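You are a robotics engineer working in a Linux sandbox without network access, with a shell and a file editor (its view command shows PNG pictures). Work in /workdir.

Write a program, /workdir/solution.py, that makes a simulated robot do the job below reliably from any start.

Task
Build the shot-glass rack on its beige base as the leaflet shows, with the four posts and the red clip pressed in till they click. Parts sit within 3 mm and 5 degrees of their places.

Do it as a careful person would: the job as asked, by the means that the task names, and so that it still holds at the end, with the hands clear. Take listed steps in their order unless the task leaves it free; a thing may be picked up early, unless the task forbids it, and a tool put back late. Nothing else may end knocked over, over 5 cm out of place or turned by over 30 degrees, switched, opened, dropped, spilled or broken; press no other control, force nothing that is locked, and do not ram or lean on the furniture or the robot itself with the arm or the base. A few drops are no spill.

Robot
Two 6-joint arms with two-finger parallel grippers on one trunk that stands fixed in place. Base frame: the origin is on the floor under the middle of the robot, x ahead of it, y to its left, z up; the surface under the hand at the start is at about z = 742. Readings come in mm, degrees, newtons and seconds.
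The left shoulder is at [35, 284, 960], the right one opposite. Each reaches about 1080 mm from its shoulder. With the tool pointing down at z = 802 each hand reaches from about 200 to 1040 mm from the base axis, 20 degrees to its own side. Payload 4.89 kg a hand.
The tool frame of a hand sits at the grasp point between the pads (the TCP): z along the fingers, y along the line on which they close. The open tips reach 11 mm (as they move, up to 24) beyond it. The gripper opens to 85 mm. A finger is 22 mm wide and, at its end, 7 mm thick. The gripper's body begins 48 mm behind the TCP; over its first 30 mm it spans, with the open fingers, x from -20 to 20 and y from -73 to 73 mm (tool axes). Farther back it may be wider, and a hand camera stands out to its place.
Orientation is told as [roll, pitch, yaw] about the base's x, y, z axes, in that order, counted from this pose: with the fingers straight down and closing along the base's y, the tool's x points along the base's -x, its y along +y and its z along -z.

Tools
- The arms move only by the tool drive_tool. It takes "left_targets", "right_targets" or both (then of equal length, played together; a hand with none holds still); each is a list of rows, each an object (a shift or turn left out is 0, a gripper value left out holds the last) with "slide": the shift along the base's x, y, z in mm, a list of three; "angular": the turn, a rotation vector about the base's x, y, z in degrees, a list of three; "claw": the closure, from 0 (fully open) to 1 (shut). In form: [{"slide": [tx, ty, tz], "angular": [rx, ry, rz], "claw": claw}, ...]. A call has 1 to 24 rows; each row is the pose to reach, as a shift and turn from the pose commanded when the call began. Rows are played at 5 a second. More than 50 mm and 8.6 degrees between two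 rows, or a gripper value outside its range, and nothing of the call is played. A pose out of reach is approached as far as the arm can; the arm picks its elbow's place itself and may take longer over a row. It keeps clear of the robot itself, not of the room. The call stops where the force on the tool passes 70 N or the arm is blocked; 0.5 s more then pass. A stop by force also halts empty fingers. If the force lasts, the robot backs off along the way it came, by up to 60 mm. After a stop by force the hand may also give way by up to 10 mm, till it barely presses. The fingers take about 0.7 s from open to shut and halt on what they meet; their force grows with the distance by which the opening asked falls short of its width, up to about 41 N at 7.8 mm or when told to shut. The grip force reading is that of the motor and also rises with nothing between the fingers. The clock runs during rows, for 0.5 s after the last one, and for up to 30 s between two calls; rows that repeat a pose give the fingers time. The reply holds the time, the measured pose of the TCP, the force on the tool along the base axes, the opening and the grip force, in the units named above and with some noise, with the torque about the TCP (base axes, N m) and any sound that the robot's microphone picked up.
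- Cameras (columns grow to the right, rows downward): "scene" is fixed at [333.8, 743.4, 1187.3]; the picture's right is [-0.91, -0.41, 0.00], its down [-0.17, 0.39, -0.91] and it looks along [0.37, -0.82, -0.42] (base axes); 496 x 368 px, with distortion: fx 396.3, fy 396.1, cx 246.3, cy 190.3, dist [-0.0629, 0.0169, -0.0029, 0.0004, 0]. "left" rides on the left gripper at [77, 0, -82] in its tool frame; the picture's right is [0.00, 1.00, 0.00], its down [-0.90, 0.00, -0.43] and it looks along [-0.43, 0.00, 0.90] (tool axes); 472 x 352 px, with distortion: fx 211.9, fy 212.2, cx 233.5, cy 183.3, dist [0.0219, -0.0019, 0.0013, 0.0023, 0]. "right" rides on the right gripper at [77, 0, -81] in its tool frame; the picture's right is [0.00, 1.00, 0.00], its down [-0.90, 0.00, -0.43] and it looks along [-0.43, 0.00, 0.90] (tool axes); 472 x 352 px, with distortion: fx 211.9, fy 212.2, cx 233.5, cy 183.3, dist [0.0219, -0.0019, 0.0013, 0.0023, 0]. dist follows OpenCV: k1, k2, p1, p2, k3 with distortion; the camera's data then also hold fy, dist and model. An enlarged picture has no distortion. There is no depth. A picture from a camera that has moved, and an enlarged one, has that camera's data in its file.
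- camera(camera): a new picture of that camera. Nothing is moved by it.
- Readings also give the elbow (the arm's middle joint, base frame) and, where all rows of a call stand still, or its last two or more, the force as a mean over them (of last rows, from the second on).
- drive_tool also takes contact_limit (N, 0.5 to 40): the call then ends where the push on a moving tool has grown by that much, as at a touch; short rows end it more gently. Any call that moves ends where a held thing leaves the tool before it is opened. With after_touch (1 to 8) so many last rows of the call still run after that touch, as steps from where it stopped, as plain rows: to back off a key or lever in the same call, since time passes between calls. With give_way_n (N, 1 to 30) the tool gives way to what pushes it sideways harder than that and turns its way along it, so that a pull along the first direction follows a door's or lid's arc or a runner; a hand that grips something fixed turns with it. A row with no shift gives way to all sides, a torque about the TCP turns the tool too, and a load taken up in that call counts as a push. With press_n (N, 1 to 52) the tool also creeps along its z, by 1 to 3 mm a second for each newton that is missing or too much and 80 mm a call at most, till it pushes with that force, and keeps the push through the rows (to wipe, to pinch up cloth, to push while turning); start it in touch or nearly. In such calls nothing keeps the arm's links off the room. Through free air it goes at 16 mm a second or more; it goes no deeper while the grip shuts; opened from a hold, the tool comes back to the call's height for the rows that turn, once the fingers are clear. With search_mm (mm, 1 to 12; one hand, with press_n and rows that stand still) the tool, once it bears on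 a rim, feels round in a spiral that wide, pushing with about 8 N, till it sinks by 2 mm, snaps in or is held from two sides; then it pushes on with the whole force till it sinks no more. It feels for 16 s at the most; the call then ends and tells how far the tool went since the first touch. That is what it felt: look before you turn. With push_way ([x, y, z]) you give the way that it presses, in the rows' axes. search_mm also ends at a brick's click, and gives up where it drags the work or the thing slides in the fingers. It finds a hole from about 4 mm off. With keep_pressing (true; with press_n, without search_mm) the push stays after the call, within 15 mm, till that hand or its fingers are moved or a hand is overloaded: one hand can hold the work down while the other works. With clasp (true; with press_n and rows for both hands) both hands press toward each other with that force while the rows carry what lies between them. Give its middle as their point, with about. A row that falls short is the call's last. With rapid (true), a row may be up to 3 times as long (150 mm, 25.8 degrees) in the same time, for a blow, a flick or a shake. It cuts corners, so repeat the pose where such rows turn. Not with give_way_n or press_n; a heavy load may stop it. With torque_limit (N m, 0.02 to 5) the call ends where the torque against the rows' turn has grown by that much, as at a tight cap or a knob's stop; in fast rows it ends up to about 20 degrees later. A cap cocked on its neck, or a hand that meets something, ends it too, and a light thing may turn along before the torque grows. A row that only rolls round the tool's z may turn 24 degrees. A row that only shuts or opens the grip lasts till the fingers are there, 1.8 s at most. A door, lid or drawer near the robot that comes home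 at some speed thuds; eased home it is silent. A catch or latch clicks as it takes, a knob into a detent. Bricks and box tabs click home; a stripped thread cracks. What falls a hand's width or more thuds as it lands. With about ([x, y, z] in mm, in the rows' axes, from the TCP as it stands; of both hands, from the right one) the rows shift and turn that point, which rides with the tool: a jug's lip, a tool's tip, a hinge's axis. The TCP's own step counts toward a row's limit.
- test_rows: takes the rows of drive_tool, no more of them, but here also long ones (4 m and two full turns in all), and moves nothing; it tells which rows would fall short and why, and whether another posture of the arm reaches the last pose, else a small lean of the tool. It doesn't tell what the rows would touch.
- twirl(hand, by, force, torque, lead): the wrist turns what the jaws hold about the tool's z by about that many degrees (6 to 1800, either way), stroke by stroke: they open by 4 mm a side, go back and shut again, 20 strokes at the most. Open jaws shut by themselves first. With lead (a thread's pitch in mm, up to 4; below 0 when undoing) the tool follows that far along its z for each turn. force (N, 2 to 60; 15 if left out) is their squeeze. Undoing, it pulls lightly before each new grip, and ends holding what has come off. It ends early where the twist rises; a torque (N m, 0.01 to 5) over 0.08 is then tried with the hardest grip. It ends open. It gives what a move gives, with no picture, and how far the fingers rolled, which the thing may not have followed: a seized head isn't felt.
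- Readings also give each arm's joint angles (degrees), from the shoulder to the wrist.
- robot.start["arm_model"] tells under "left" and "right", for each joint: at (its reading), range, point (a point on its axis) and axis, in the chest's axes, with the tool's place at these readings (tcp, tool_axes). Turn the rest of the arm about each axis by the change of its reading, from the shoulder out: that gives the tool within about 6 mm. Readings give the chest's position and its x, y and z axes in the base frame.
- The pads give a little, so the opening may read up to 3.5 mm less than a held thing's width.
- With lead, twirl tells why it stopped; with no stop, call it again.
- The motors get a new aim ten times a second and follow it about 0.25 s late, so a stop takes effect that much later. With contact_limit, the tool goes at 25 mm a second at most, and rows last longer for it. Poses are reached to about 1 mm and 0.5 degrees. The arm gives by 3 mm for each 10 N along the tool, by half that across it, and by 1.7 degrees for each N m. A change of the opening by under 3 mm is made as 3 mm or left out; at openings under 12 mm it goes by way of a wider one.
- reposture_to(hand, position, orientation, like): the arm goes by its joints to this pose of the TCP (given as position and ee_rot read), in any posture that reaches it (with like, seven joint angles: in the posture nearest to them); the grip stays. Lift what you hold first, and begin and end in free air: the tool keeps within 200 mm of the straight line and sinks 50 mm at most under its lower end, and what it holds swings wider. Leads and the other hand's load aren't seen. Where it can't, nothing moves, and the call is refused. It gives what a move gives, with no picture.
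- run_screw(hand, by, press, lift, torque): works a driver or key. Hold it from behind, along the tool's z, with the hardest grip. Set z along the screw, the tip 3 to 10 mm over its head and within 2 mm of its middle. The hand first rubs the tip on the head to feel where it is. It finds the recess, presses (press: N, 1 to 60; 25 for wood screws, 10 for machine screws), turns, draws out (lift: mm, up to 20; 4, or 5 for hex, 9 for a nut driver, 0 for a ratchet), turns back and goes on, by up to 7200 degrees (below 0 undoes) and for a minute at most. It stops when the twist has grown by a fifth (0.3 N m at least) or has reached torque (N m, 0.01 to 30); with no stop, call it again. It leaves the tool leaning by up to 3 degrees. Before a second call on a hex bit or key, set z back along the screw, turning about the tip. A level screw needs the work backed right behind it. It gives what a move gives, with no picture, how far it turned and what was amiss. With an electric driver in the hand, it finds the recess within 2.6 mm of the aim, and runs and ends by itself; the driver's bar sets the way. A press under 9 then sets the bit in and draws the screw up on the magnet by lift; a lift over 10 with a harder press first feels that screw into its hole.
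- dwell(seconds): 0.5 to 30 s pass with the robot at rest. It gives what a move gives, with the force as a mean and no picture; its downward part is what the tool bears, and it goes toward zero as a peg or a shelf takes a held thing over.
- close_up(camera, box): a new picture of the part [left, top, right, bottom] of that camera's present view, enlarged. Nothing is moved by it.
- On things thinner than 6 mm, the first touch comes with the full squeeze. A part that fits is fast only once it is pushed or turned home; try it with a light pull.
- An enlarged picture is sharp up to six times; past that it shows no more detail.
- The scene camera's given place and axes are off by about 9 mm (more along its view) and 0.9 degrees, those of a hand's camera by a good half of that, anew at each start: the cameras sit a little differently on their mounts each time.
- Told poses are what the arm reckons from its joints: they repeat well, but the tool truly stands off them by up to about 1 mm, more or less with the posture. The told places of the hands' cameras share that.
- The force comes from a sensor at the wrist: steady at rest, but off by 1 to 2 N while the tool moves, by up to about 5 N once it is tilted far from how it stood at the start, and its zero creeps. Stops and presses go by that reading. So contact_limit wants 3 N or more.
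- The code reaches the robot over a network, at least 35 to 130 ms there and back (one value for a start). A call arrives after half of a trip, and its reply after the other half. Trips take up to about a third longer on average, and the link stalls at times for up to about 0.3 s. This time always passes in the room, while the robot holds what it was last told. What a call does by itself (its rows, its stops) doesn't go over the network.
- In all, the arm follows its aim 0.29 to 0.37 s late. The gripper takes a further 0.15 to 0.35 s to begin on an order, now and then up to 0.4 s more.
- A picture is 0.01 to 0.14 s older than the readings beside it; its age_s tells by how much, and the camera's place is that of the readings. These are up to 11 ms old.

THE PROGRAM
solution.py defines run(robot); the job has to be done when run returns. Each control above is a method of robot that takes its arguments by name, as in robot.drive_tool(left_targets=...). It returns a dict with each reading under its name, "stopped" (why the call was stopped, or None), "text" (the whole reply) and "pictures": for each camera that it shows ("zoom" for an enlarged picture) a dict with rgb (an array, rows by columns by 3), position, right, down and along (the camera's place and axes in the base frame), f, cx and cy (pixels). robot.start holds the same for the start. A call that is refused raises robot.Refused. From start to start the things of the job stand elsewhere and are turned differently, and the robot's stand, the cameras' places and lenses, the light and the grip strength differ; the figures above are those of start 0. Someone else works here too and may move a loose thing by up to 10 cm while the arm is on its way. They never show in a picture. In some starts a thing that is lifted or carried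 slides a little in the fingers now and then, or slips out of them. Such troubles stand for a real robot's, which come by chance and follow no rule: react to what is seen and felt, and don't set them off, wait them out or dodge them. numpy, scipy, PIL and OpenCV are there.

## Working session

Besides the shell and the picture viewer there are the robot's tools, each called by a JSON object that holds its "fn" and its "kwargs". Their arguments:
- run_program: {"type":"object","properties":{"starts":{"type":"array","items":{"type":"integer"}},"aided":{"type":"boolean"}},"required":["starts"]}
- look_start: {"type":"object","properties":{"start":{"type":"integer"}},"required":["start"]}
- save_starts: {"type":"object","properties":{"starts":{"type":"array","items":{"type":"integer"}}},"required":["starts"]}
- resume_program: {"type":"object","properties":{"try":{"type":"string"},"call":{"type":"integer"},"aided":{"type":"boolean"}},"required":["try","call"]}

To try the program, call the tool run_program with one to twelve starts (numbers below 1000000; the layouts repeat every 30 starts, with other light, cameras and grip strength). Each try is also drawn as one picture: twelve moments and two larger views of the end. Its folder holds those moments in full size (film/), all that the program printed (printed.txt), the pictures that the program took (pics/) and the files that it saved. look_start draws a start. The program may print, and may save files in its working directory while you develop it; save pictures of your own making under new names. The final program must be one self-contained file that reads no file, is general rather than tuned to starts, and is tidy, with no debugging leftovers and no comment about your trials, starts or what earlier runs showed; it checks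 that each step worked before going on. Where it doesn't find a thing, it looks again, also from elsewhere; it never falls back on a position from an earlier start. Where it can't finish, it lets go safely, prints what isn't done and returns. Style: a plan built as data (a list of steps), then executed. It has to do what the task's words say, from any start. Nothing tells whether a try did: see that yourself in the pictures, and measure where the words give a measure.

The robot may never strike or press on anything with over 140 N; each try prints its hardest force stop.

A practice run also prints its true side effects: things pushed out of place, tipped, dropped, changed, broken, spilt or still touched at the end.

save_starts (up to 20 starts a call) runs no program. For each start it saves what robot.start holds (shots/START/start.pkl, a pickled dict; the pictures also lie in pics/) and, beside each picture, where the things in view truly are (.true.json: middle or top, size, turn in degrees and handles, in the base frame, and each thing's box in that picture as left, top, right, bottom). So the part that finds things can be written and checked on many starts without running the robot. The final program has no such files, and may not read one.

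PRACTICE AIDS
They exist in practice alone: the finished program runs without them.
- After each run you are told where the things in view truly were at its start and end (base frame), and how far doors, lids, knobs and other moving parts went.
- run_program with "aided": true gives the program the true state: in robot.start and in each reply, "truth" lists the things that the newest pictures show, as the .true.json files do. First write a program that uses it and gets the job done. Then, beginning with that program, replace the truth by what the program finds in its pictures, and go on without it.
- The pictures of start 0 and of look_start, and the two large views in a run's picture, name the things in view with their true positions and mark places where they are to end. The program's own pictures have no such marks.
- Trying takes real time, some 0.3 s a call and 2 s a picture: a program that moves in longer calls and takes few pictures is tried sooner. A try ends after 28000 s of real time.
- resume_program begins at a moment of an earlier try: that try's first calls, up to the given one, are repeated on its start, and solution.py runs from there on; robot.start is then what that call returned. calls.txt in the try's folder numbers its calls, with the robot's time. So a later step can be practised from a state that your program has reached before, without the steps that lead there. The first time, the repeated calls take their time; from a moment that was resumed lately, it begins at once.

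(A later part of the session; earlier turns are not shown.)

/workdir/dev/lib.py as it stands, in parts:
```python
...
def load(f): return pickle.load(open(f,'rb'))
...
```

```bash
cd /workdir && cat src/c_vision.py
```

```text
# ---------------------------------------------------------------- vision

# Chroma is log(red / green), log(blue / green), against the camera's own grey.
CHROMA = {"beige": (0.08, -0.16), "blue": (-0.6, 0.65), "green": (-0.65, -0.45),
          "red": (1.2, 0.0), "grey": (0, 0)}
# The mix of red, green and blue in which a lit face of each colour stands out.
STANDS_OUT = {"beige": (1.1, 0, -1), "blue": (-0.7, -0.3, 1.05), "green": (-0.5, 1.05, -0.5),
              "red": (1, -0.5, -0.5), "grey": (1, 1, 1)}

# How far a fit may move a thing: shift (mm) and turn (degrees) along and about x, y, z.
FREE = np.array([10, 10, 10, 2, 2, 3])
ON_TABLE = np.array([10, 10, 0.05, 0.02, 0.02, 6])
IN_JAWS = np.array([6, 0.3, 3, 0.3, 4, 0.4])

Thing = namedtuple("Thing", "kind pose quality")


def likeness(rgb, colour):
    """From 0 to 1, how well these white-balanced pixels match the colour."""
    logs = np.log(np.maximum(rgb, 0) + 4)
    chroma = logs[..., ::2] - logs[..., 1:2]
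    wanted = np.array(CHROMA[colour], np.float32)
    if colour == "grey":
        return np.exp(-(chroma ** 2).sum(-1) / 0.16 ** 2)
    strength = chroma @ wanted / (wanted @ wanted)
    aside = norm(chroma - strength[..., None] * wanted, axis=-1)
    allowed = 0.08 + 0.4 * norm(chroma, axis=-1)
    return np.clip(strength * 2 - 0.3, 0, 1) * np.exp(-(aside / allowed) ** 2)


def told_pose(picture):
    axes = np.c_[picture["right"], picture["down"], picture["along"]]
    T = pose(picture["position"])
    T[:3, :3] = Rotation.from_matrix(axes).as_matrix()
    return T


def white_of(picture):
    pixels = picture["rgb"].reshape(-1, 3).astype(np.float32)
    pixels = pixels[(pixels.min(1) > 40) & (pixels.max(1) < 245)]
    return np.median(pixels / pixels[:, 1:2], axis=0)


class View:
    """A hand camera's picture, free of distortion, with the camera's place."""

    def __init__(self, picture, arm):
        self.arm = arm
        self.told = told_pose(picture)
        self.tool = self.told @ inv(arm.mount)
        self.gripper = gripper_shape(round(arm.gap))
        self.f = picture["f"]
        self.K = np.array([[self.f, 0, picture["cx"]], [0, picture.get("fy", self.f), picture["cy"]],
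                           [0, 0, 1]])
        image = picture["rgb"].astype(np.float32) / arm.white
        self.size = image.shape[1::-1]
        if "dist" in picture:
            maps = cv2.initUndistortRectifyMap(self.K, np.array(picture["dist"], float), None,
                                               self.K, self.size, cv2.CV_32FC1)
            image = cv2.remap(image, *maps, cv2.INTER_CUBIC, borderMode=cv2.BORDER_REPLICATE)
        self.image = cv2.GaussianBlur(image, (0, 0), 0.7)
        slope = norm(np.diff(self.image[::3], axis=1), axis=2)
        self.grain = max(0.5, float(np.percentile(slope, 35)))

    @property
    def camera(self):
        return self.told @ self.arm.mount_error

    @property
    def eye(self):
        return self.camera[:3, 3]

    def project(self, points):
        """Pixels and depths of these points."""
        local = apply(inv(self.camera), points)
        return (local @ self.K.T)[:, :2] / np.maximum(local[:, 2:], 1e-3), local[:, 2]

    def sees(self, points, others=()):
        """Which points are in the picture, and not behind the fingers or the other things."""
        pixels, depth = self.project(points)
        seen = (depth > 20) & (pixels > 3).all(1) & (pixels < np.array(self.size) - 4).all(1)
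        screens = [(self.gripper, self.tool)] + [(KINDS[t.kind].shape, t.pose) for t in others]
        for shape, T in screens:
            back = inv(T)
            seen[seen] = ~shape.hides(apply(back, points[seen]), apply(back, self.eye), 0.5)
        return seen

    def sample(self, pixels):
        pixels = pixels.astype(np.float32)
        return cv2.remap(self.image, pixels[..., 0], pixels[..., 1], cv2.INTER_CUBIC,
                         borderMode=cv2.BORDER_REPLICATE)

    def free(self):
        """1 where the picture shows the room, 0 where it shows the gripper."""
        columns, rows = np.meshgrid(*(np.arange(2, n, 4) for n in self.size))
        rays = np.c_[columns.ravel(), rows.ravel(), np.ones(rows.size)] @ inv(self.K).T
        free = self.sees(apply(self.camera, 200 * rays)).reshape(rows.shape)
        return cv2.resize(cv2.erode(free.astype(np.float32), None), self.size)


def match_edges(view, shape, T, window, others):
    """Looks for each visible mark's edge within window mm of where the pose T puts it.

    Gives the points, the directions in which they were sought, the offsets found (nan: none),
    the size of a pixel there, and which of the marks run along the shape's axis.
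    """
    eye = apply(inv(T), view.eye)
    marks = shape.marks_from(eye)
    sight = unit(eye - marks[:, :3])
    facing = (marks[:, 6:9] * sight).sum(1) > 0.3 * norm(marks[:, 6:9], axis=1) - 1e-6
    facing &= np.abs((marks[:, 3:6] * sight).sum(1)) < 0.93
    marks = marks[facing & ~shape.hides(marks[:, :3], eye)]
    marks = marks[view.sees(apply(T, marks[:, :3]), others)]
    if not len(marks):
        return None
    points = apply(T, marks[:, :3])
    pixels, depth = view.project(points)
    along = unit(view.project(apply(T, marks[:, :3] + 0.1 * marks[:, 3:6]))[0] - pixels)
    across = along[:, ::-1] * (1, -1)
    pixel_size = depth / view.f
    reach = np.maximum(window / pixel_size, 1.5)
    steps = np.arange(-np.ceil(reach.max()) - 1, np.ceil(reach.max()) + 1.1, 0.5)
    strip = pixels[:, None] + steps[:, None] * across[:, None]
    profile = sum(view.sample(strip + k * along[:, None]) for k in (-1.2, 0, 1.2)) / 3
    change = profile[:, 2:] - profile[:, :-2]
    slope, steps = norm(change, axis=2), steps[1:-1]
    rising = change @ np.array(STANDS_OUT[shape.colour], np.float32) * marks[:, 9:]
    peak = (slope >= np.roll(slope, 1, 1)) & (slope > np.roll(slope, -1, 1))
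    peak &= (np.abs(steps) <= reach[:, None]) & (slope > 1.5 * view.grain + 1) & (rising >= 0)
    peak[:, [0, -1]] = False
    merit = peak * np.sqrt(slope) * np.exp(-(steps / reach[:, None]) ** 2)
    best = np.clip(merit.argmax(1), 1, len(steps) - 2)
    a, b, c = (slope[np.arange(len(best)), best + k] for k in (-1, 0, 1))
    offset = steps[best] + 0.25 * (a - c) / np.minimum(a - 2 * b + c, -1e-6)
    offset = np.where(peak.any(1), offset * pixel_size, np.nan)
    local = apply(inv(view.camera), points)
    way = np.c_[across, -(across * local[:, :2]).sum(1) / depth] @ view.camera[:3, :3].T
    return points, way, offset, pixel_size, np.abs(marks[:, 3 + shape.axis]) > 0.99


def fit(kind, views, T, freedom=ON_TABLE, others=(), axes=np.eye(3), windows=(3, 2, 1.2, 0.8, 0.8)):
    """Moves a thing from pose T until its edges meet those in the views.

    The quality is the share of marks that found their edge, along the shape's axis or across
    it, whichever is less, lowered where the colour is wrong.
    """
    shape = KINDS[kind].shape
    frame = pose(apply(T, shape.middle))
    frame[:3, :3] = axes
    start, v = inv(frame) @ T, np.zeros(6)
    for window in (*windows, None):
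        matches = [match_edges(view, shape, T, window or windows[-1], others) for view in views]
        matches = [m for m in matches if m]
        if not matches:
            return Thing(kind, T, 0)
        points, way, offset, pixel_size, lengthwise = map(np.concatenate, zip(*matches))
        if window is None:
            break
        found = ~np.isnan(offset)
        arms = apply(inv(frame), points[found]) - v[:3]
        way, offset = way[found] @ axes, offset[found]
        jacobian = np.c_[way, np.radians(np.cross(arms, way))]
        noise = 0.15 + 0.3 * pixel_size[found]
        step = np.zeros(6)
        for scale in (1, 0.5, 0.25):
            miss = offset - jacobian @ step
            weight = 0.2 / noise ** 2 / (1 + (miss / np.maximum(noise, window * scale)) ** 2) ** 2
            step = np.linalg.solve(jacobian.T @ (jacobian * weight[:, None]) + np.diag(freedom ** -2.),
                                   jacobian.T @ (weight * offset) - v / freedom ** 2)
        v += step
        T = frame @ from_vector(v) @ start
    good = np.abs(np.nan_to_num(offset, nan=9)) < 0.3 + 0.4 * pixel_size
    share = min(good[group].sum() / (group.sum() + 1) for group in (lengthwise, ~lengthwise))
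    return Thing(kind, T, share * colour_share(shape, views, T, others))


def colour_share(shape, views, T, others):
    spots, values = apply(T, shape.spots), []
    for view in views:
        pixels = view.project(spots[view.sees(spots, others)])[0]
        if len(pixels):
            values.extend(likeness(view.sample(pixels[None])[0], shape.colour))
    return min(1, np.mean(values) / 0.5) if values else 1


@functools.cache
def template(kind, rest):
    """The marks and spots of a resting thing that show from above, over the table's frame."""
    shape, T = KINDS[kind].shape, KINDS[kind].rests[rest].pose
    marks = shape.marks_from(apply(inv(T), (0, 0, 1e4)))
    eyes = apply(inv(T), [(x, y, 1e4) for x in (-2e3, 2e3) for y in (-2e3, 2e3)])
    shown = sum(~shape.hides(marks[:, :3], eye, -0.5) for eye in eyes) >= 3
    points, tangents, normals = (marks[:, k:k + 3] @ T[:3, :3].T for k in (0, 3, 6))
    shown &= (np.abs(tangents[:, 2]) < 0.45) & (normals[:, 2] > norm(normals, axis=1) - 0.1)
    keep = np.random.default_rng(0).permutation(np.flatnonzero(shown))[:140]
    return points[keep] + T[:3, 3], tangents[keep], apply(T, shape.spots)


class TopView:
    """The views merged into maps of the table from above, one for each height."""

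    CELL = 2.0
    BORDER = 120

    def __init__(self, views, table, low, high):
        self.views, self.table = views, table
        self.cells = np.ceil((np.array(high) - low) / self.CELL).astype(int)
        self.origin = np.array(low, float)
        self.layers, self.maps = {}, {}

    def layer(self, height):
        """Edge directions (as doubled angles) and colours in the plane at this height."""
        if height not in self.layers:
            size = tuple(self.cells + 2 * self.BORDER)
            corner = self.origin - self.BORDER * self.CELL
            plane = np.array([[self.CELL, 0, corner[0]], [0, self.CELL, corner[1]],
                              [0, 0, self.table + height], [0, 0, 1]])
            x, y = (corner[k] + self.CELL * np.arange(size[k], dtype=np.float32) for k in (0, 1))
            total, weights = 0, 1e-6
            for view in self.views:
                drop = view.eye[2] - self.table - height
                shrink = min(1, 1.3 * drop / view.f / self.CELL)
                source = np.dstack([view.image, view.free])
                if shrink < 0.9:
                    source = cv2.GaussianBlur(source, (0, 0), 0.5 / shrink)
                warp = view.K @ inv(view.camera)[:3] @ plane
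                flat = cv2.warpPerspective(source, warp, size,
                                           flags=cv2.INTER_LINEAR | cv2.WARP_INVERSE_MAP)
                rgb = np.ascontiguousarray(flat[..., :3])
                gx, gy = (cv2.Sobel(rgb, -1, k, 1 - k, scale=1 / 8) for k in (1, 0))
                xx, yy, xy = (cv2.transform(g, np.ones((1, 3))) for g in (gx * gx, gy * gy, gx * gy))
                energy = xx + yy + np.float32((1.5 * view.grain + 3) ** 2)
                slant = ((x - view.eye[0]) ** 2 + (y[:, None] - view.eye[1]) ** 2) / drop ** 2
                weight = (cv2.erode(flat[..., 3], None) * (slant < 1.7) / (1 + slant) ** 3
                          * (drop > 50)).astype(np.float32)
                total = total + weight[..., None] * np.dstack([(yy - xx) / energy, -2 * xy / energy, rgb])
                weights = weights + weight
            self.layers[height] = total / weights[..., None]
        return self.layers[height]

    def response(self, height, wanted):
        """Where an edge runs at the wanted angle, or where the wanted colour shows."""
        key = (round(height / 4) * 4, wanted)
        if key not in self.maps:
            layer = self.layer(key[0])
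            if wanted in CHROMA:
                found = likeness(layer[..., 2:], wanted)
            else:
                angle = np.radians(2 * wanted)
                found = cv2.dilate(layer[..., :2] @ np.float32([np.cos(angle), np.sin(angle)]),
                                   cv2.getStructuringElement(cv2.MORPH_CROSS, (3, 3))) * 0.5 \
                    + 0.5 * layer[..., :2] @ np.float32([np.cos(angle), np.sin(angle)])
            self.maps[key] = found.astype(np.float32)
        return self.maps[key]

    def average(self, points, wanted):
        total = np.zeros(self.cells[::-1], np.float32)
        for point, what in zip(points, wanted):
            column, row = np.round(point[:2] / self.CELL).astype(int) + self.BORDER
            total += self.response(point[2], what)[row:row + len(total), column:column + total.shape[1]]
        return np.maximum(total / len(points), 0)

    def guesses(self, kind, rest, count, yaws=None):
        """The poses at which the resting thing matches best."""
        shape, resting = KINDS[kind].shape, KINDS[kind].rests[rest]
        points, tangents, spots = template(kind, rest)
        angles = np.degrees(np.arctan2(tangents[:, 1], tangents[:, 0]))
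        best, best_yaw = np.zeros((2, *self.cells[::-1]), np.float32)
        for yaw in yaws or range(0, resting.period, resting.step):
            score = self.average(apply(turn(yaw=yaw), points), np.round((angles + yaw) / 15) % 12 * 15)
            score *= self.average(apply(turn(yaw=yaw), spots), itertools.repeat(shape.colour))
            best_yaw[score > best] = yaw
            best = np.maximum(best, score)
        self.maps.clear()
        poses = []
        while len(poses) < count and best.max() > 0.1:
            row, column = np.unravel_index(best.argmax(), best.shape)
            x, y = self.origin + self.CELL * np.array([column, row])
            poses.append(pose((x, y, self.table), (0, 0, best_yaw[row, column])) @ resting.pose)
            cv2.circle(best, (int(column), int(row)), 6, 0, -1)
        return poses
```

```bash
cd /workdir && cat dev/lib.py dev/t1.py dev/base.py dev/build.sh dev/m.py; cat runs/006_start1/solution.py
```

```text
import sys,pickle,time,types,glob; sys.path.insert(0,'/workdir/dev')
for f in sorted(glob.glob('/workdir/src/[a-y]_*.py')): exec(compile(open(f).read(),f,'exec'))
from mont import mont
np.set_printoptions(precision=2,suppress=True,linewidth=160)
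def load(f): return pickle.load(open(f,'rb'))
def fake_arm(start,hand,gap=85):
    a=types.SimpleNamespace(gap=gap,name=hand,mount_error=np.eye(4));p=start['pictures'][hand]
    tool=pose(start[hand+'_position'],start[hand+'_ee_rot'])@turn(0,180)
    a.mount=inv(tool)@told_pose(p);a.white=white_of(p);return a
def draw(view,things,sc=1.5,others=(),win=.8):
    im=cv2.resize(np.clip(255*(view.image.clip(0)/255)**.8,0,255).astype(np.uint8)[:,:,::-1],None,fx=sc,fy=sc,interpolation=cv2.INTER_CUBIC)
    for t in things:
        m=match_edges(view,KINDS[t.kind].shape,t.pose,win,others)
        if not m: continue
        for p,o,s in zip(view.project(m[0])[0],m[2],m[3]):
            cv2.circle(im,tuple(np.round(((p+.5)*sc-.5)*16).astype(int)),14,(0,255,0) if abs(o)<.3+.4*s else (0,0,255),-1,cv2.LINE_AA,4)
    return im
def yaw_of(T): return np.degrees(np.arctan2(T[1,0],T[0,0]))
from lib import *
def calibrate(views,B,table):
    seen=[]
    for v in views:
        c=B[:2,3];top=TopView([v],table,c-24,c+24);y=yaw_of(B)
        g=top.guesses('base',0,1,[y+k for k in(-3,-1.5,0,1.5,3)])
        t=fit('base',[v],g[0],FREE,windows=(4,3,2,1.5,1,.8,.8));print('   q',round(t.quality,2),difference(t.pose,B))
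        seen.append(inv(v.camera)@t.pose)
    pts=np.array([(x,y,42) for x,y in CORNERS])
    def res(x):
        Bw=from_vector(np.r_[x[6:9],0,0,x[9]])
        return np.r_[np.concatenate([(apply(v.told@from_vector(x[:6])@S,pts)-apply(Bw,pts)).ravel() for v,S in zip(views,seen)])/.5,x[:3]/6,x[3:6]/.6]
    r=least_squares(res,np.r_[np.zeros(6),B[:3,3],yaw_of(B)]);print('  cal',r.x,'rms',np.std(r.fun)*.5)
    views[0].arm.mount_error=from_vector(r.x[:6]);return from_vector(np.r_[r.x[6:9],0,0,r.x[9]])
if __name__=='__main__':
  for s in sys.argv[1:]:
    d=load(glob.glob(f'runs/*_start{s}/survey.pkl')[0]);arms={h:fake_arm(d['start'],h) for h in('left','right')}
    V=[(tag,h,View(p,arms[h])) for tag,h,p,_ in d['out']];sv=[v for t,h,v in V if t=='survey']
    t0=time.time();top=TopView(sv,741,(400,-250),(850,300));g=top.guesses('base',0,2);print(s,[(T[:2,3],yaw_of(T)) for T in g],[(t['centre'],t['yaw']) for t in d['truth'] if 'base' in t['name']],time.time()-t0)
    for h in arms: B=calibrate([v for t,hh,v in V if t=='cal' and hh==h],g[0],741)
    top=TopView(sv,B[2,3],(400,-560),(960,560));T=[]
    for k,K in KINDS.items():
        t0=time.time();out=[]
        for r in range(len(K.rests)):
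            for G in top.guesses(k,r,K.count+3,range(-100,-79,2) if k=='leaflet' else None):
                near=sorted(sv,key=lambda v:norm(v.eye[:2]+(60,0)-G[:2,3]))[:3]
                out.append((fit(k,near,G,windows=(8,6,4,2,1) if k=='leaflet' else (3,2,1.2,.8,.8)),r))
        out.sort(key=lambda o:-o[0].quality);T+=[o[0] for o in out[:K.count]]
        print(k,round(time.time()-t0,1),[(round(float(t.quality),2),r,*[int(round(x)) for x in apply(t.pose,K.shape.middle)[:2]]) for t,r in out[:K.count+3]])
    cv2.imwrite('dev/v.png',mont([draw(v,T,1.6) for v in sv[4:]],2))
import numpy as np, cv2, pickle, time
from scipy.spatial.transform import Rotation as Rot
R0=np.diag([-1.,1,-1])
def rpy(r,p,y): return Rot.from_euler('xyz',[r,p,y],degrees=True).as_matrix()@R0
class H:
    def __init__(s,robot):
        s.r=robot; s.last=robot.start; s.n=0
    def pose(s,h):
        return np.array(s.last[h+'_position']), rpy(*s.last[h+'_ee_rot'])
    def move(s,h,p,R=None,claw=None,step=45,ang=8,**kw):
        p0,Rc=s.pose(h)
        if R is None: R=Rc
        d=np.array(p,float)-p0; rv=Rot.from_matrix(R@Rc.T).as_rotvec(degrees=True)
        n=max(1,int(np.ceil(max(np.linalg.norm(d)/step,np.linalg.norm(rv)/ang))))
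        k=0
        while k<n:
            m=min(24,n-k)
            rows=[dict(slide=list(d*(i+1)/n),angular=list(rv*(i+1)/n)) for i in range(m)]
            if claw is not None:
                for r in rows: r['claw']=claw
            s.last=s.r.drive_tool(**{h+'_targets':rows},**kw); k+=m
            if s.last['stopped']: print('STOP',s.last['stopped']); break
        return s.last
    def save(s,name,pic):
        pickle.dump(pic,open(name+'.pkl','wb')); cv2.imwrite(name+'.png',pic['rgb'][:,:,::-1])
    def shot(s,h,name):
        r=s.r.camera(camera=h); s.save(name,r['pictures'][h]); return r
    def zoom(s,h,box,name):
        r=s.r.close_up(camera=h,box=box); s.save(name,r['pictures']['zoom']); return r
def proj(pic,P):
    d=np.atleast_2d(np.array(P,float))-pic['position']
    z=d@pic['along']; x=d@pic['right']/z; y=d@pic['down']/z
    if 'dist' in pic:
        k1,k2,p1,p2,k3=pic['dist']; r2=x*x+y*y; g=1+k1*r2+k2*r2*r2
        x,y=x*g+2*p1*x*y+p2*(r2+2*x*x), y*g+p1*(r2+2*y*y)+2*p2*x*y
    return np.c_[pic['f']*x+pic['cx'],pic.get('fy',pic['f'])*y+pic['cy']]
def aim(h,hand,P,dist,yaw,pitch,off=0):
    """put the camera at dist from P, P on optical axis (off degrees above)"""
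    R=rpy(0,pitch,yaw)
    a=np.radians(25.5-off)
    al=R@np.array([-np.sin(a),0,np.cos(a)])
    cam=np.array(P)-al*dist
    return h.move(hand,cam-R@np.array([77,0,-82]),R)
def zoomat(h,hand,P,z,name):
    pic=h.r.camera(camera=hand)['pictures'][hand]
    u,v=proj(pic,P)[0]; w,hh=236/z,176/z
    u=np.clip(u,w,472-w); v=np.clip(v,hh,352-hh)
    return h.zoom(hand,[u-w,v-hh,u+w,v+hh],name)
def both(h,tl,tr,claw=None):
    P={}
    for hand,t in(('left',tl),('right',tr)):
        p0,Rc=h.pose(hand); p,R=t if t else (p0,Rc)
        P[hand]=(np.array(p,float)-p0,Rot.from_matrix(R@Rc.T).as_rotvec(degrees=True))
    n=max(1,*[int(np.ceil(max(np.linalg.norm(d)/48,np.linalg.norm(v)/8.4))) for d,v in P.values()]);k=0
    while k<n:
        m=min(22,n-k)
        a={hand+'_targets':[dict(slide=list(d*min(i+1,m)/n),angular=list(v*min(i+1,m)/n)) for i in range(m+2)] for hand,(d,v) in P.items()}
        h.last=h.r.drive_tool(**a);k+=m
        if h.last['stopped']: print('STOP',h.last['stopped'])
#!/bin/bash
# build.sh [extra files...]  -> solution.py
cd /workdir; cat src/[a-y]_*.py "$@" > solution.py
import sys,cv2,numpy as np
sys.path.insert(0,'/workdir/dev')
from mont import mont
# usage: m.py out cols scale rot files...
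out,cols,sc,rot=sys.argv[1],int(sys.argv[2]),float(sys.argv[3]),int(sys.argv[4])
ims=[]
for f in sys.argv[5:]:
    i=cv2.imread(f)
    if rot: i=cv2.rotate(i,cv2.ROTATE_180)
    i=cv2.resize(i,None,fx=sc,fy=sc,interpolation=cv2.INTER_CUBIC)
    cv2.putText(i,f.split('/')[-1][:-4],(4,14),0,0.5,(0,255,255),1)
    ims.append(i)
cv2.imwrite(out,mont(ims,cols))
import numpy as np, cv2, pickle, time
from scipy.spatial.transform import Rotation as Rot
R0=np.diag([-1.,1,-1])
def rpy(r,p,y): return Rot.from_euler('xyz',[r,p,y],degrees=True).as_matrix()@R0
class H:
    def __init__(s,robot):
        s.r=robot; s.last=robot.start; s.n=0
    def pose(s,h):
        return np.array(s.last[h+'_position']), rpy(*s.last[h+'_ee_rot'])
    def move(s,h,p,R=None,claw=None,step=45,ang=8,**kw):
        p0,Rc=s.pose(h)
        if R is None: R=Rc
        d=np.array(p,float)-p0; rv=Rot.from_matrix(R@Rc.T).as_rotvec(degrees=True)
        n=max(1,int(np.ceil(max(np.linalg.norm(d)/step,np.linalg.norm(rv)/ang))))
        k=0
        while k<n:
            m=min(24,n-k)
            rows=[dict(slide=list(d*(i+1)/n),angular=list(rv*(i+1)/n)) for i in range(m)]
            if claw is not None:
                for r in rows: r['claw']=claw
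            s.last=s.r.drive_tool(**{h+'_targets':rows},**kw); k+=m
            if s.last['stopped']: print('STOP',s.last['stopped']); break
        return s.last
    def save(s,name,pic):
        pickle.dump(pic,open(name+'.pkl','wb')); cv2.imwrite(name+'.png',pic['rgb'][:,:,::-1])
    def shot(s,h,name):
        r=s.r.camera(camera=h); s.save(name,r['pictures'][h]); return r
    def zoom(s,h,box,name):
        r=s.r.close_up(camera=h,box=box); s.save(name,r['pictures']['zoom']); return r
def proj(pic,P):
    d=np.atleast_2d(np.array(P,float))-pic['position']
    z=d@pic['along']; x=d@pic['right']/z; y=d@pic['down']/z
    if 'dist' in pic:
        k1,k2,p1,p2,k3=pic['dist']; r2=x*x+y*y; g=1+k1*r2+k2*r2*r2
        x,y=x*g+2*p1*x*y+p2*(r2+2*x*x), y*g+p1*(r2+2*y*y)+2*p2*x*y
    return np.c_[pic['f']*x+pic['cx'],pic.get('fy',pic['f'])*y+pic['cy']]
def aim(h,hand,P,dist,yaw,pitch,off=0):
    """put the camera at dist from P, P on optical axis (off degrees above)"""
    R=rpy(0,pitch,yaw)
    a=np.radians(25.5-off)
    al=R@np.array([-np.sin(a),0,np.cos(a)])
    cam=np.array(P)-al*dist
    return h.move(hand,cam-R@np.array([77,0,-82]),R)
def zoomat(h,hand,P,z,name):
    pic=h.r.camera(camera=hand)['pictures'][hand]
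    u,v=proj(pic,P)[0]; w,hh=236/z,176/z
    u=np.clip(u,w,472-w); v=np.clip(v,hh,352-hh)
    return h.zoom(hand,[u-w,v-hh,u+w,v+hh],name)
def both(h,tl,tr,claw=None):
    P={}
    for hand,t in(('left',tl),('right',tr)):
        p0,Rc=h.pose(hand); p,R=t if t else (p0,Rc)
        P[hand]=(np.array(p,float)-p0,Rot.from_matrix(R@Rc.T).as_rotvec(degrees=True))
    n=max(1,*[int(np.ceil(max(np.linalg.norm(d)/48,np.linalg.norm(v)/8.4))) for d,v in P.values()]);k=0
    while k<n:
        m=min(22,n-k)
        a={hand+'_targets':[dict(slide=list(d*min(i+1,m)/n),angular=list(v*min(i+1,m)/n)) for i in range(m+2)] for hand,(d,v) in P.items()}
        h.last=h.r.drive_tool(**a);k+=m
        if h.last['stopped']: print('STOP',h.last['stopped'])
def run(robot):
    h=H(robot); out=[]; truth={}
    def snap(hand,tag):
        r=robot.camera(camera=hand); out.append((tag,hand,r['pictures'][hand],{k:v for k,v in r.items() if k not in('pictures','text')}))
        for t in r.get('truth') or []: truth[(t['name'],tuple(t['centre']))]=t
    for t in robot.start['truth']: truth[(t['name'],tuple(t['centre']))]=t
    V=rpy(0,0,0)
    for x,yl,yr in[(530,390,-130),(790,390,-130),(790,130,-390),(530,130,-390)]:
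        both(h,([x,yl,1040],V),([x,yr,1040],V)); snap('left','survey'); snap('right','survey')
    b=[t for t in truth.values() if 'base' in t['name']][0]; c=np.array(b['centre'])
    for hand,g in(('left',1),('right',-1)):
        park=([450,-g*480,1040],V)
        for yaw,pitch,dist in[(-g*90,0,290),(0,25,290),(g*60,0,290)]:
            R=rpy(0,pitch,yaw); a=np.radians(12); cam=c-R@np.array([-np.sin(a),0,np.cos(a)])*dist
            t=(cam-R@np.array([77,0,-82]),R)
            both(h,*((t,park) if g>0 else (park,t))); snap(hand,'cal')
    pickle.dump(dict(out=out,truth=list(truth.values()),start={k:v for k,v in robot.start.items()}),open('survey.pkl','wb'))
```

View /workdir/start0/pics/000_scene.png

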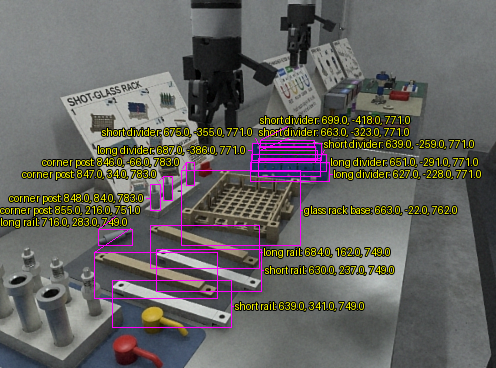

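```bash
cd /workdir && ls runs/006_start1 runs/006_start1/* | head -60; python3 -c "
import pickle
d=pickle.load(open('shots/0/start.pkl','rb'))
for k,v in d.items():
    if k not in('pictures',): print(k,v)
"; cat shots/0/*scene*.true.json | head -60
```

```text
runs/006_start1/calls.txt
runs/006_start1/film.png
runs/006_start1/printed.txt
runs/006_start1/solution.py
runs/006_start1/survey.pkl

runs/006_start1:
calls.txt
film
film.png
pics
printed.txt
solution.py
survey.pkl

runs/006_start1/film:
00_0s.png
01_5s.png
02_5s.png
03_10s.png
04_10s.png
05_17s.png
06_17s.png
07_23s.png
08_23s.png
09_30s.png
10_30s.png
11_30s.png

runs/006_start1/pics:
000_left.json
000_left.png
000_right.json
000_right.png
000_scene.json
000_scene.png
002_left.json
002_left.png
003_right.json
003_right.png
005_left.json
005_left.png
007_right.json
007_right.png
009_left.json
009_left.png
010_right.json
010_right.png
012_left.json
012_left.png
014_right.json
014_right.png
016_left.json
016_left.png
019_left.json
019_left.png
021_left.json
021_left.png
024_right.json
024_right.png
stopped None
text t: 0.0
left_position: [625.0, 180.3, 994.3]
left_ee_rot: [0.0, -0.1, -0.1]
left_force: [0.0, 0.0, 0.0]
left_ft_torque: [0.0, 0.0, 0.0]
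left_finger_gap: 85.1
left_grasp_force: 0.1
left_joint angles: [10.4, 17.6, 0.0, 91.6, 109.2, 90.0, 10.3]
left_elbow: [185.1, 390.1, 1364.9]
right_position: [664.1, -385.5, 1043.2]
right_ee_rot: [0.0, 0.0, 0.0]
right_force: [0.0, 0.0, 0.0]
right_ft_torque: [0.0, 0.0, 0.0]
right_finger_gap: 85.1
right_grasp_force: 0.0
right_joint angles: [-9.5, 14.7, 0.0, 88.0, 102.7, 90.0, -9.5]
right_elbow: [167.0, -431.0, 1371.0]
chest position: [0.0, 0.0, 960.1]
chest axes: [[1.0, 0.0, 0.0], [0.0, 1.0, 0.0], [0.0, 0.0, 1.0]]
t 0.0
left_position [625.0, 180.3, 994.3]
left_ee_rot [0.0, -0.1, -0.1]
left_force [0.0, 0.0, 0.0]
left_ft_torque [0.0, 0.0, 0.0]
left_finger_gap 85.1
left_grasp_force 0.1
left_joint angles [10.4, 17.6, 0.0, 91.6, 109.2, 90.0, 10.3]
left_elbow [185.1, 390.1, 1364.9]
right_position [664.1, -385.5, 1043.2]
right_ee_rot [0.0, 0.0, 0.0]
right_force [0.0, 0.0, 0.0]
right_ft_torque [0.0, 0.0, 0.0]
right_finger_gap 85.1
right_grasp_force 0.0
right_joint angles [-9.5, 14.7, 0.0, 88.0, 102.7, 90.0, -9.5]
right_elbow [167.0, -431.0, 1371.0]
chest position [0.0, 0.0, 960.1]
chest axes [[1.0, 0.0, 0.0], [0.0, 1.0, 0.0], [0.0, 0.0, 1.0]]
arm_model {'left': {'at': [10.4, 17.61, 0.0, 91.57, 109.24, 90.04, 10.33], 'range': [[-170.0, 170.0], [-95.0, 112.0], [0.0, 0.0], [2.0, 164.0], [-66.0, 273.0], [-170.0, 170.0], [-175.0, 175.0]], 'point': [[60.0, 420.0, 0.0], [35.1, 284.3, 0.0], [35.1, 284.3, 0.0], [185.2, 389.9, 405.1], [549.4, 323.1, 276.2], [526.5, 198.2, 276.2], [624.9, 180.2, 176.3]], 'axis': [[0.0, 0.0, -1.0], [0.1805, 0.9836, 0.0], [0.0, 0.0, 0.0], [0.1805, 0.9836, 0.0], [-0.1805, -0.9836, 0.0], [0.9836, -0.1805, 0.0009], [-0.001, -0.0005, 1.0]], 'slides': [False, False, False, False, False, False, False], 'tcp': [625.1, 180.2, 34.3], 'tool_axes': [[-1.0, 0.0012, -0.001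], [0.0012, 1.0, 0.0005], [0.001, 0.0005, -1.0]]}, 'right': {'at': [-9.52, 14.68, 0.0, 88.01, 102.68, 90.0, -9.53], 'range': [[-170.0, 170.0], [-95.0, 112.0], [0.0, 0.0], [2.0, 164.0], [-66.0, 273.0], [-170.0, 170.0], [-175.0, 175.0]], 'point': [[60.0, -420.0, 0.0], [82.8, -283.9, 0.0], [82.8, -283.9, 0.0], [167.4, -430.9, 411.1], [544.5, -494.1, 325.1], [565.5, -368.9, 325.1], [664.2, -385.4, 225.1]], 'axis': [[0.0, 0.0, 1.0], [0.1654, 0.9862, 0.0], [0.0, 0.0, 0.0], [0.1654, 0.9862, 0.0], [-0.1654, -0.9862, 0.0], [-0.9862, 0.1654, -0.0001], [0.0001, 0.0, -1.0]], 'slides': [False, False, False, False, False, False, False], 'tcp': [664.2, -385.4, 83.0], 'tool_axes': [[-1.0, -0.0002, -0.0001], [-0.0002, 1.0, 0.0], [0.0001, 0.0, -1.0]]}}cat: 'shots/0/*scene*.true.json': No such file or directory
```

```bash
cd /workdir && python3 - <<'E'
import pickle,numpy as np,glob,json
for s in range(30):
    d=pickle.load(open(f'shots/{s}/start.pkl','rb'))
    print(s,d['left_position'],d['left_ee_rot'],d['right_position'],d['right_ee_rot'],d['chest position'],d['left_finger_gap'])
E
ls shots/0 shots/0/pics; cat runs/007_start0/printed.txt | head -40
```

```text
0 [625.0, 180.3, 994.3] [0.0, -0.1, -0.1] [664.1, -385.5, 1043.2] [0.0, 0.0, 0.0] [0.0, 0.0, 960.1] 85.1
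1 [656.5, 108.9, 985.5] [0.0, 0.0, 0.0] [558.2, -428.3, 1092.0] [0.0, -0.1, 0.0] [0.1, 0.0, 960.0] 85.1
2 [666.3, 399.7, 1008.0] [0.0, 0.0, 0.0] [552.8, -92.9, 1044.7] [0.0, 0.0, 0.0] [0.0, -0.1, 959.9] 85.2
3 [539.5, 152.7, 1090.1] [0.0, 0.0, 0.0] [609.5, -394.7, 1034.0] [0.0, 0.0, 0.0] [0.1, -0.2, 960.2] 85.2
4 [593.7, 233.5, 1062.5] [0.0, 0.0, 0.0] [540.6, -148.0, 1078.0] [0.0, 0.0, 0.0] [-0.1, 0.0, 960.0] 85.1
5 [608.2, 153.0, 1041.5] [-0.1, -0.1, 0.1] [556.4, -391.1, 1033.7] [-0.1, 0.0, 0.1] [-0.2, -0.0, 960.0] 85.2
6 [670.6, 249.9, 1040.3] [0.0, 0.0, 0.0] [640.0, -420.6, 1063.3] [0.0, 0.0, 0.0] [-0.0, 0.1, 960.1] 85.2
7 [546.1, 125.7, 1052.5] [0.0, -0.1, 0.0] [635.2, -393.7, 996.2] [0.0, -0.1, 0.0] [-0.1, 0.1, 960.1] 85.1
8 [638.4, 333.3, 990.5] [0.0, 0.0, 0.0] [536.1, -164.1, 1079.6] [0.0, 0.0, 0.0] [0.1, -0.2, 959.8] 85.1
9 [614.8, 249.8, 1002.9] [-0.1, 0.0, 0.0] [518.1, -215.1, 1095.1] [0.0, 0.0, -0.1] [-0.1, 0.0, 959.9] 85.3
10 [649.6, 285.6, 988.9] [0.0, 0.1, 0.0] [636.9, -189.1, 996.5] [0.0, 0.0, 0.0] [0.0, -0.1, 960.1] 85.1
11 [536.0, 163.8, 1039.4] [0.1, 0.0, 0.0] [578.1, -297.6, 1086.2] [0.0, -0.1, 0.0] [-0.1, 0.0, 960.0] 85.3
12 [493.9, 264.9, 1090.2] [0.0, 0.0, 0.0] [543.4, -135.4, 1087.9] [0.1, -0.2, 0.0] [-0.0, -0.0, 960.1] 85.3
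13 [508.0, 236.9, 1094.6] [0.0, 0.0, 0.0] [637.6, -320.4, 1018.5] [0.0, 0.0, 0.1] [0.1, 0.0, 960.1] 85.3
14 [664.1, 449.6, 1071.7] [0.0, 0.0, 0.0] [545.3, -130.0, 996.4] [0.0, 0.0, 0.0] [-0.0, 0.0, 960.1] 85.3
15 [583.9, 300.1, 1034.3] [-0.2, -0.1, 0.4] [579.7, -276.6, 989.4] [0.0, 0.1, 0.1] [0.1, -0.1, 960.0] 85.2
16 [571.6, 357.8, 1077.7] [0.0, -0.1, 0.0] [532.8, -173.7, 1023.8] [0.0, 0.0, 0.0] [-0.2, -0.1, 960.0] 85.1
17 [713.1, 375.1, 996.0] [0.0, 0.0, 0.0] [652.9, -217.0, 1075.2] [0.0, 0.0, 0.0] [-0.2, -0.1, 960.1] 85.3
18 [684.6, 190.6, 1009.2] [0.0, 0.0, 0.0] [664.4, -415.4, 1094.5] [0.0, 0.0, 0.0] [0.1, 0.1, 960.0] 85.2
19 [553.7, 85.3, 1033.7] [0.0, 0.0, 0.0] [528.9, -359.0, 985.8] [0.0, 0.0, 0.0] [-0.1, 0.3, 960.0] 85.1
20 [597.0, 210.5, 1043.2] [0.0, 0.0, 0.0] [543.2, -297.0, 1070.7] [0.0, 0.0, 0.2] [0.0, -0.1, 960.1] 85.3
21 [678.4, 301.0, 1007.3] [0.0, 0.0, 0.0] [531.2, -180.1, 1019.4] [0.0, -0.1, 0.0] [-0.1, -0.1, 959.9] 85.3
22 [559.2, 36.3, 1057.1] [0.0, 0.0, 0.0] [582.6, -477.6, 1095.2] [0.0, 0.0, 0.0] [0.1, -0.1, 960.0] 85.1
23 [592.5, 138.8, 1091.5] [0.0, 0.0, 0.1] [588.1, -303.9, 1090.3] [0.0, 0.0, 0.0] [-0.1, 0.1, 960.0] 85.1
24 [627.1, 298.8, 1056.6] [-0.1, 0.0, -0.1] [584.8, -206.1, 1004.7] [0.0, 0.0, 0.0] [-0.1, 0.1, 960.1] 85.1
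25 [595.2, 329.7, 1035.2] [0.1, -0.1, 0.0] [643.4, -304.8, 1024.5] [0.0, 0.0, 0.0] [0.1, 0.1, 960.0] 85.2
26 [609.4, 220.1, 1004.5] [0.0, 0.0, 0.0] [666.3, -367.8, 1004.6] [-0.2, 0.0, 0.0] [-0.1, 0.0, 959.9] 85.2
27 [589.6, 310.6, 997.2] [0.0, 0.0, 0.0] [700.0, -218.7, 990.5] [0.0, 0.0, 0.0] [-0.1, -0.1, 959.9] 85.2
28 [725.1, 352.3, 999.3] [0.0, 0.0, 0.1] [621.3, -286.9, 1091.9] [0.1, 0.0, -0.1] [0.1, 0.1, 960.0] 85.3
29 [617.4, 353.9, 1045.5] [0.0, 0.0, 0.0] [623.4, -188.2, 1024.0] [0.0, 0.0, 0.0] [-0.0, 0.1, 959.9] 85.1
shots/0:
pics
start.pkl

shots/0/pics:
000_left.json
000_left.png
000_left.true.json
000_right.json
000_right.png
000_right.true.json
000_scene.json
000_scene.png
000_scene.true.json
0 85.1 0.0 5.1
0.53 40.5 0.0 7.1
0.77 19.6 0.1 9.1
1 0.0 29.3 10.8
1 0.0 28.5 15.6
0.53 40.0 0.0 17.8
0 85.1 0.1 20.0
STOP stopped in row 8 (left hand): the force on the tool changed by as much as was asked; the commanded pose now lies on the row's line, as far along as the tool got
1 [470.1, 109.8, 763.9] [0.0, 0.0, 0.6] 0.0 33.0
t: 33.0
left_position: [470.1, 109.8, 763.9]
left_ee_rot: [0.2, 0.0, -0.2]
left_force: [0.0, 0.0, 0.6]
left_ft_torque: [0.01, -0.05, 0.02]
left_finger_gap: 0.0
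left_grasp_force: 24.5
left_joint angles: [22.1, 26.7, 0.0, 121.6, 148.2, 90.2, 21.9]
left_elbow: [233.8, 341.9, 1340.0]
right_position: [500.4, -300.3, 1000.5]
right_ee_rot: [0.0, -0.5, -0.1]
right_force: [-0.7, 0.1, -1.0]
right_ft_torque: [0.0, -0.08, -0.02]
right_finger_gap: 85.1
right_grasp_force: 0.0
right_joint angles: [-1.9, -4.2, 0.0, 115.5, 111.7, 89.9, -1.8]
right_elbow: [29.1, -411.9, 1383.8]
left joints allow a turn about the tool's z of: [190.0, -150.0]
chest position: [0.0, 0.0, 960.1]
chest axes: [[1.0, 0.0, 0.0], [0.0, 1.0, 0.0], [0.0, 0.0, 1.0]]
stopped in row 8 (left hand): the force on the tool changed by as much as was asked; the commanded pose now lies on the row's line, as far along as the tool got
STOP stopped in row 8 (left hand): the force on the tool changed by as much as was asked; the commanded pose now lies on the row's line, as far along as the tool got
0.77 [470.5, 109.7, 764.2] [0.7, -0.1, 1.2] 20.0 38.2
STOP stopped in row 9 (left hand): the force on the tool changed by as much as was asked; the commanded pose now lies on the row's line, as far along as the tool got
0.53 [469.5, 110.4, 762.5] [0.1, -0.4, 0.5] 40.0 43.6
STOP stopped in row 14 (left hand): the force on the tool changed by as much as was asked; the commanded pose now lies on the row's line, as far along as the tool got
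0 [470.2, 109.4, 750.6] [0.0, -0.3, 1.1] 85.1 50.1
t: 57.2
left_position: [479.7, 8.4, 888.0]
left_ee_rot: [0.0, 45.1, 90.1]
left_force: [-1.9, -0.2, 1.4]
```

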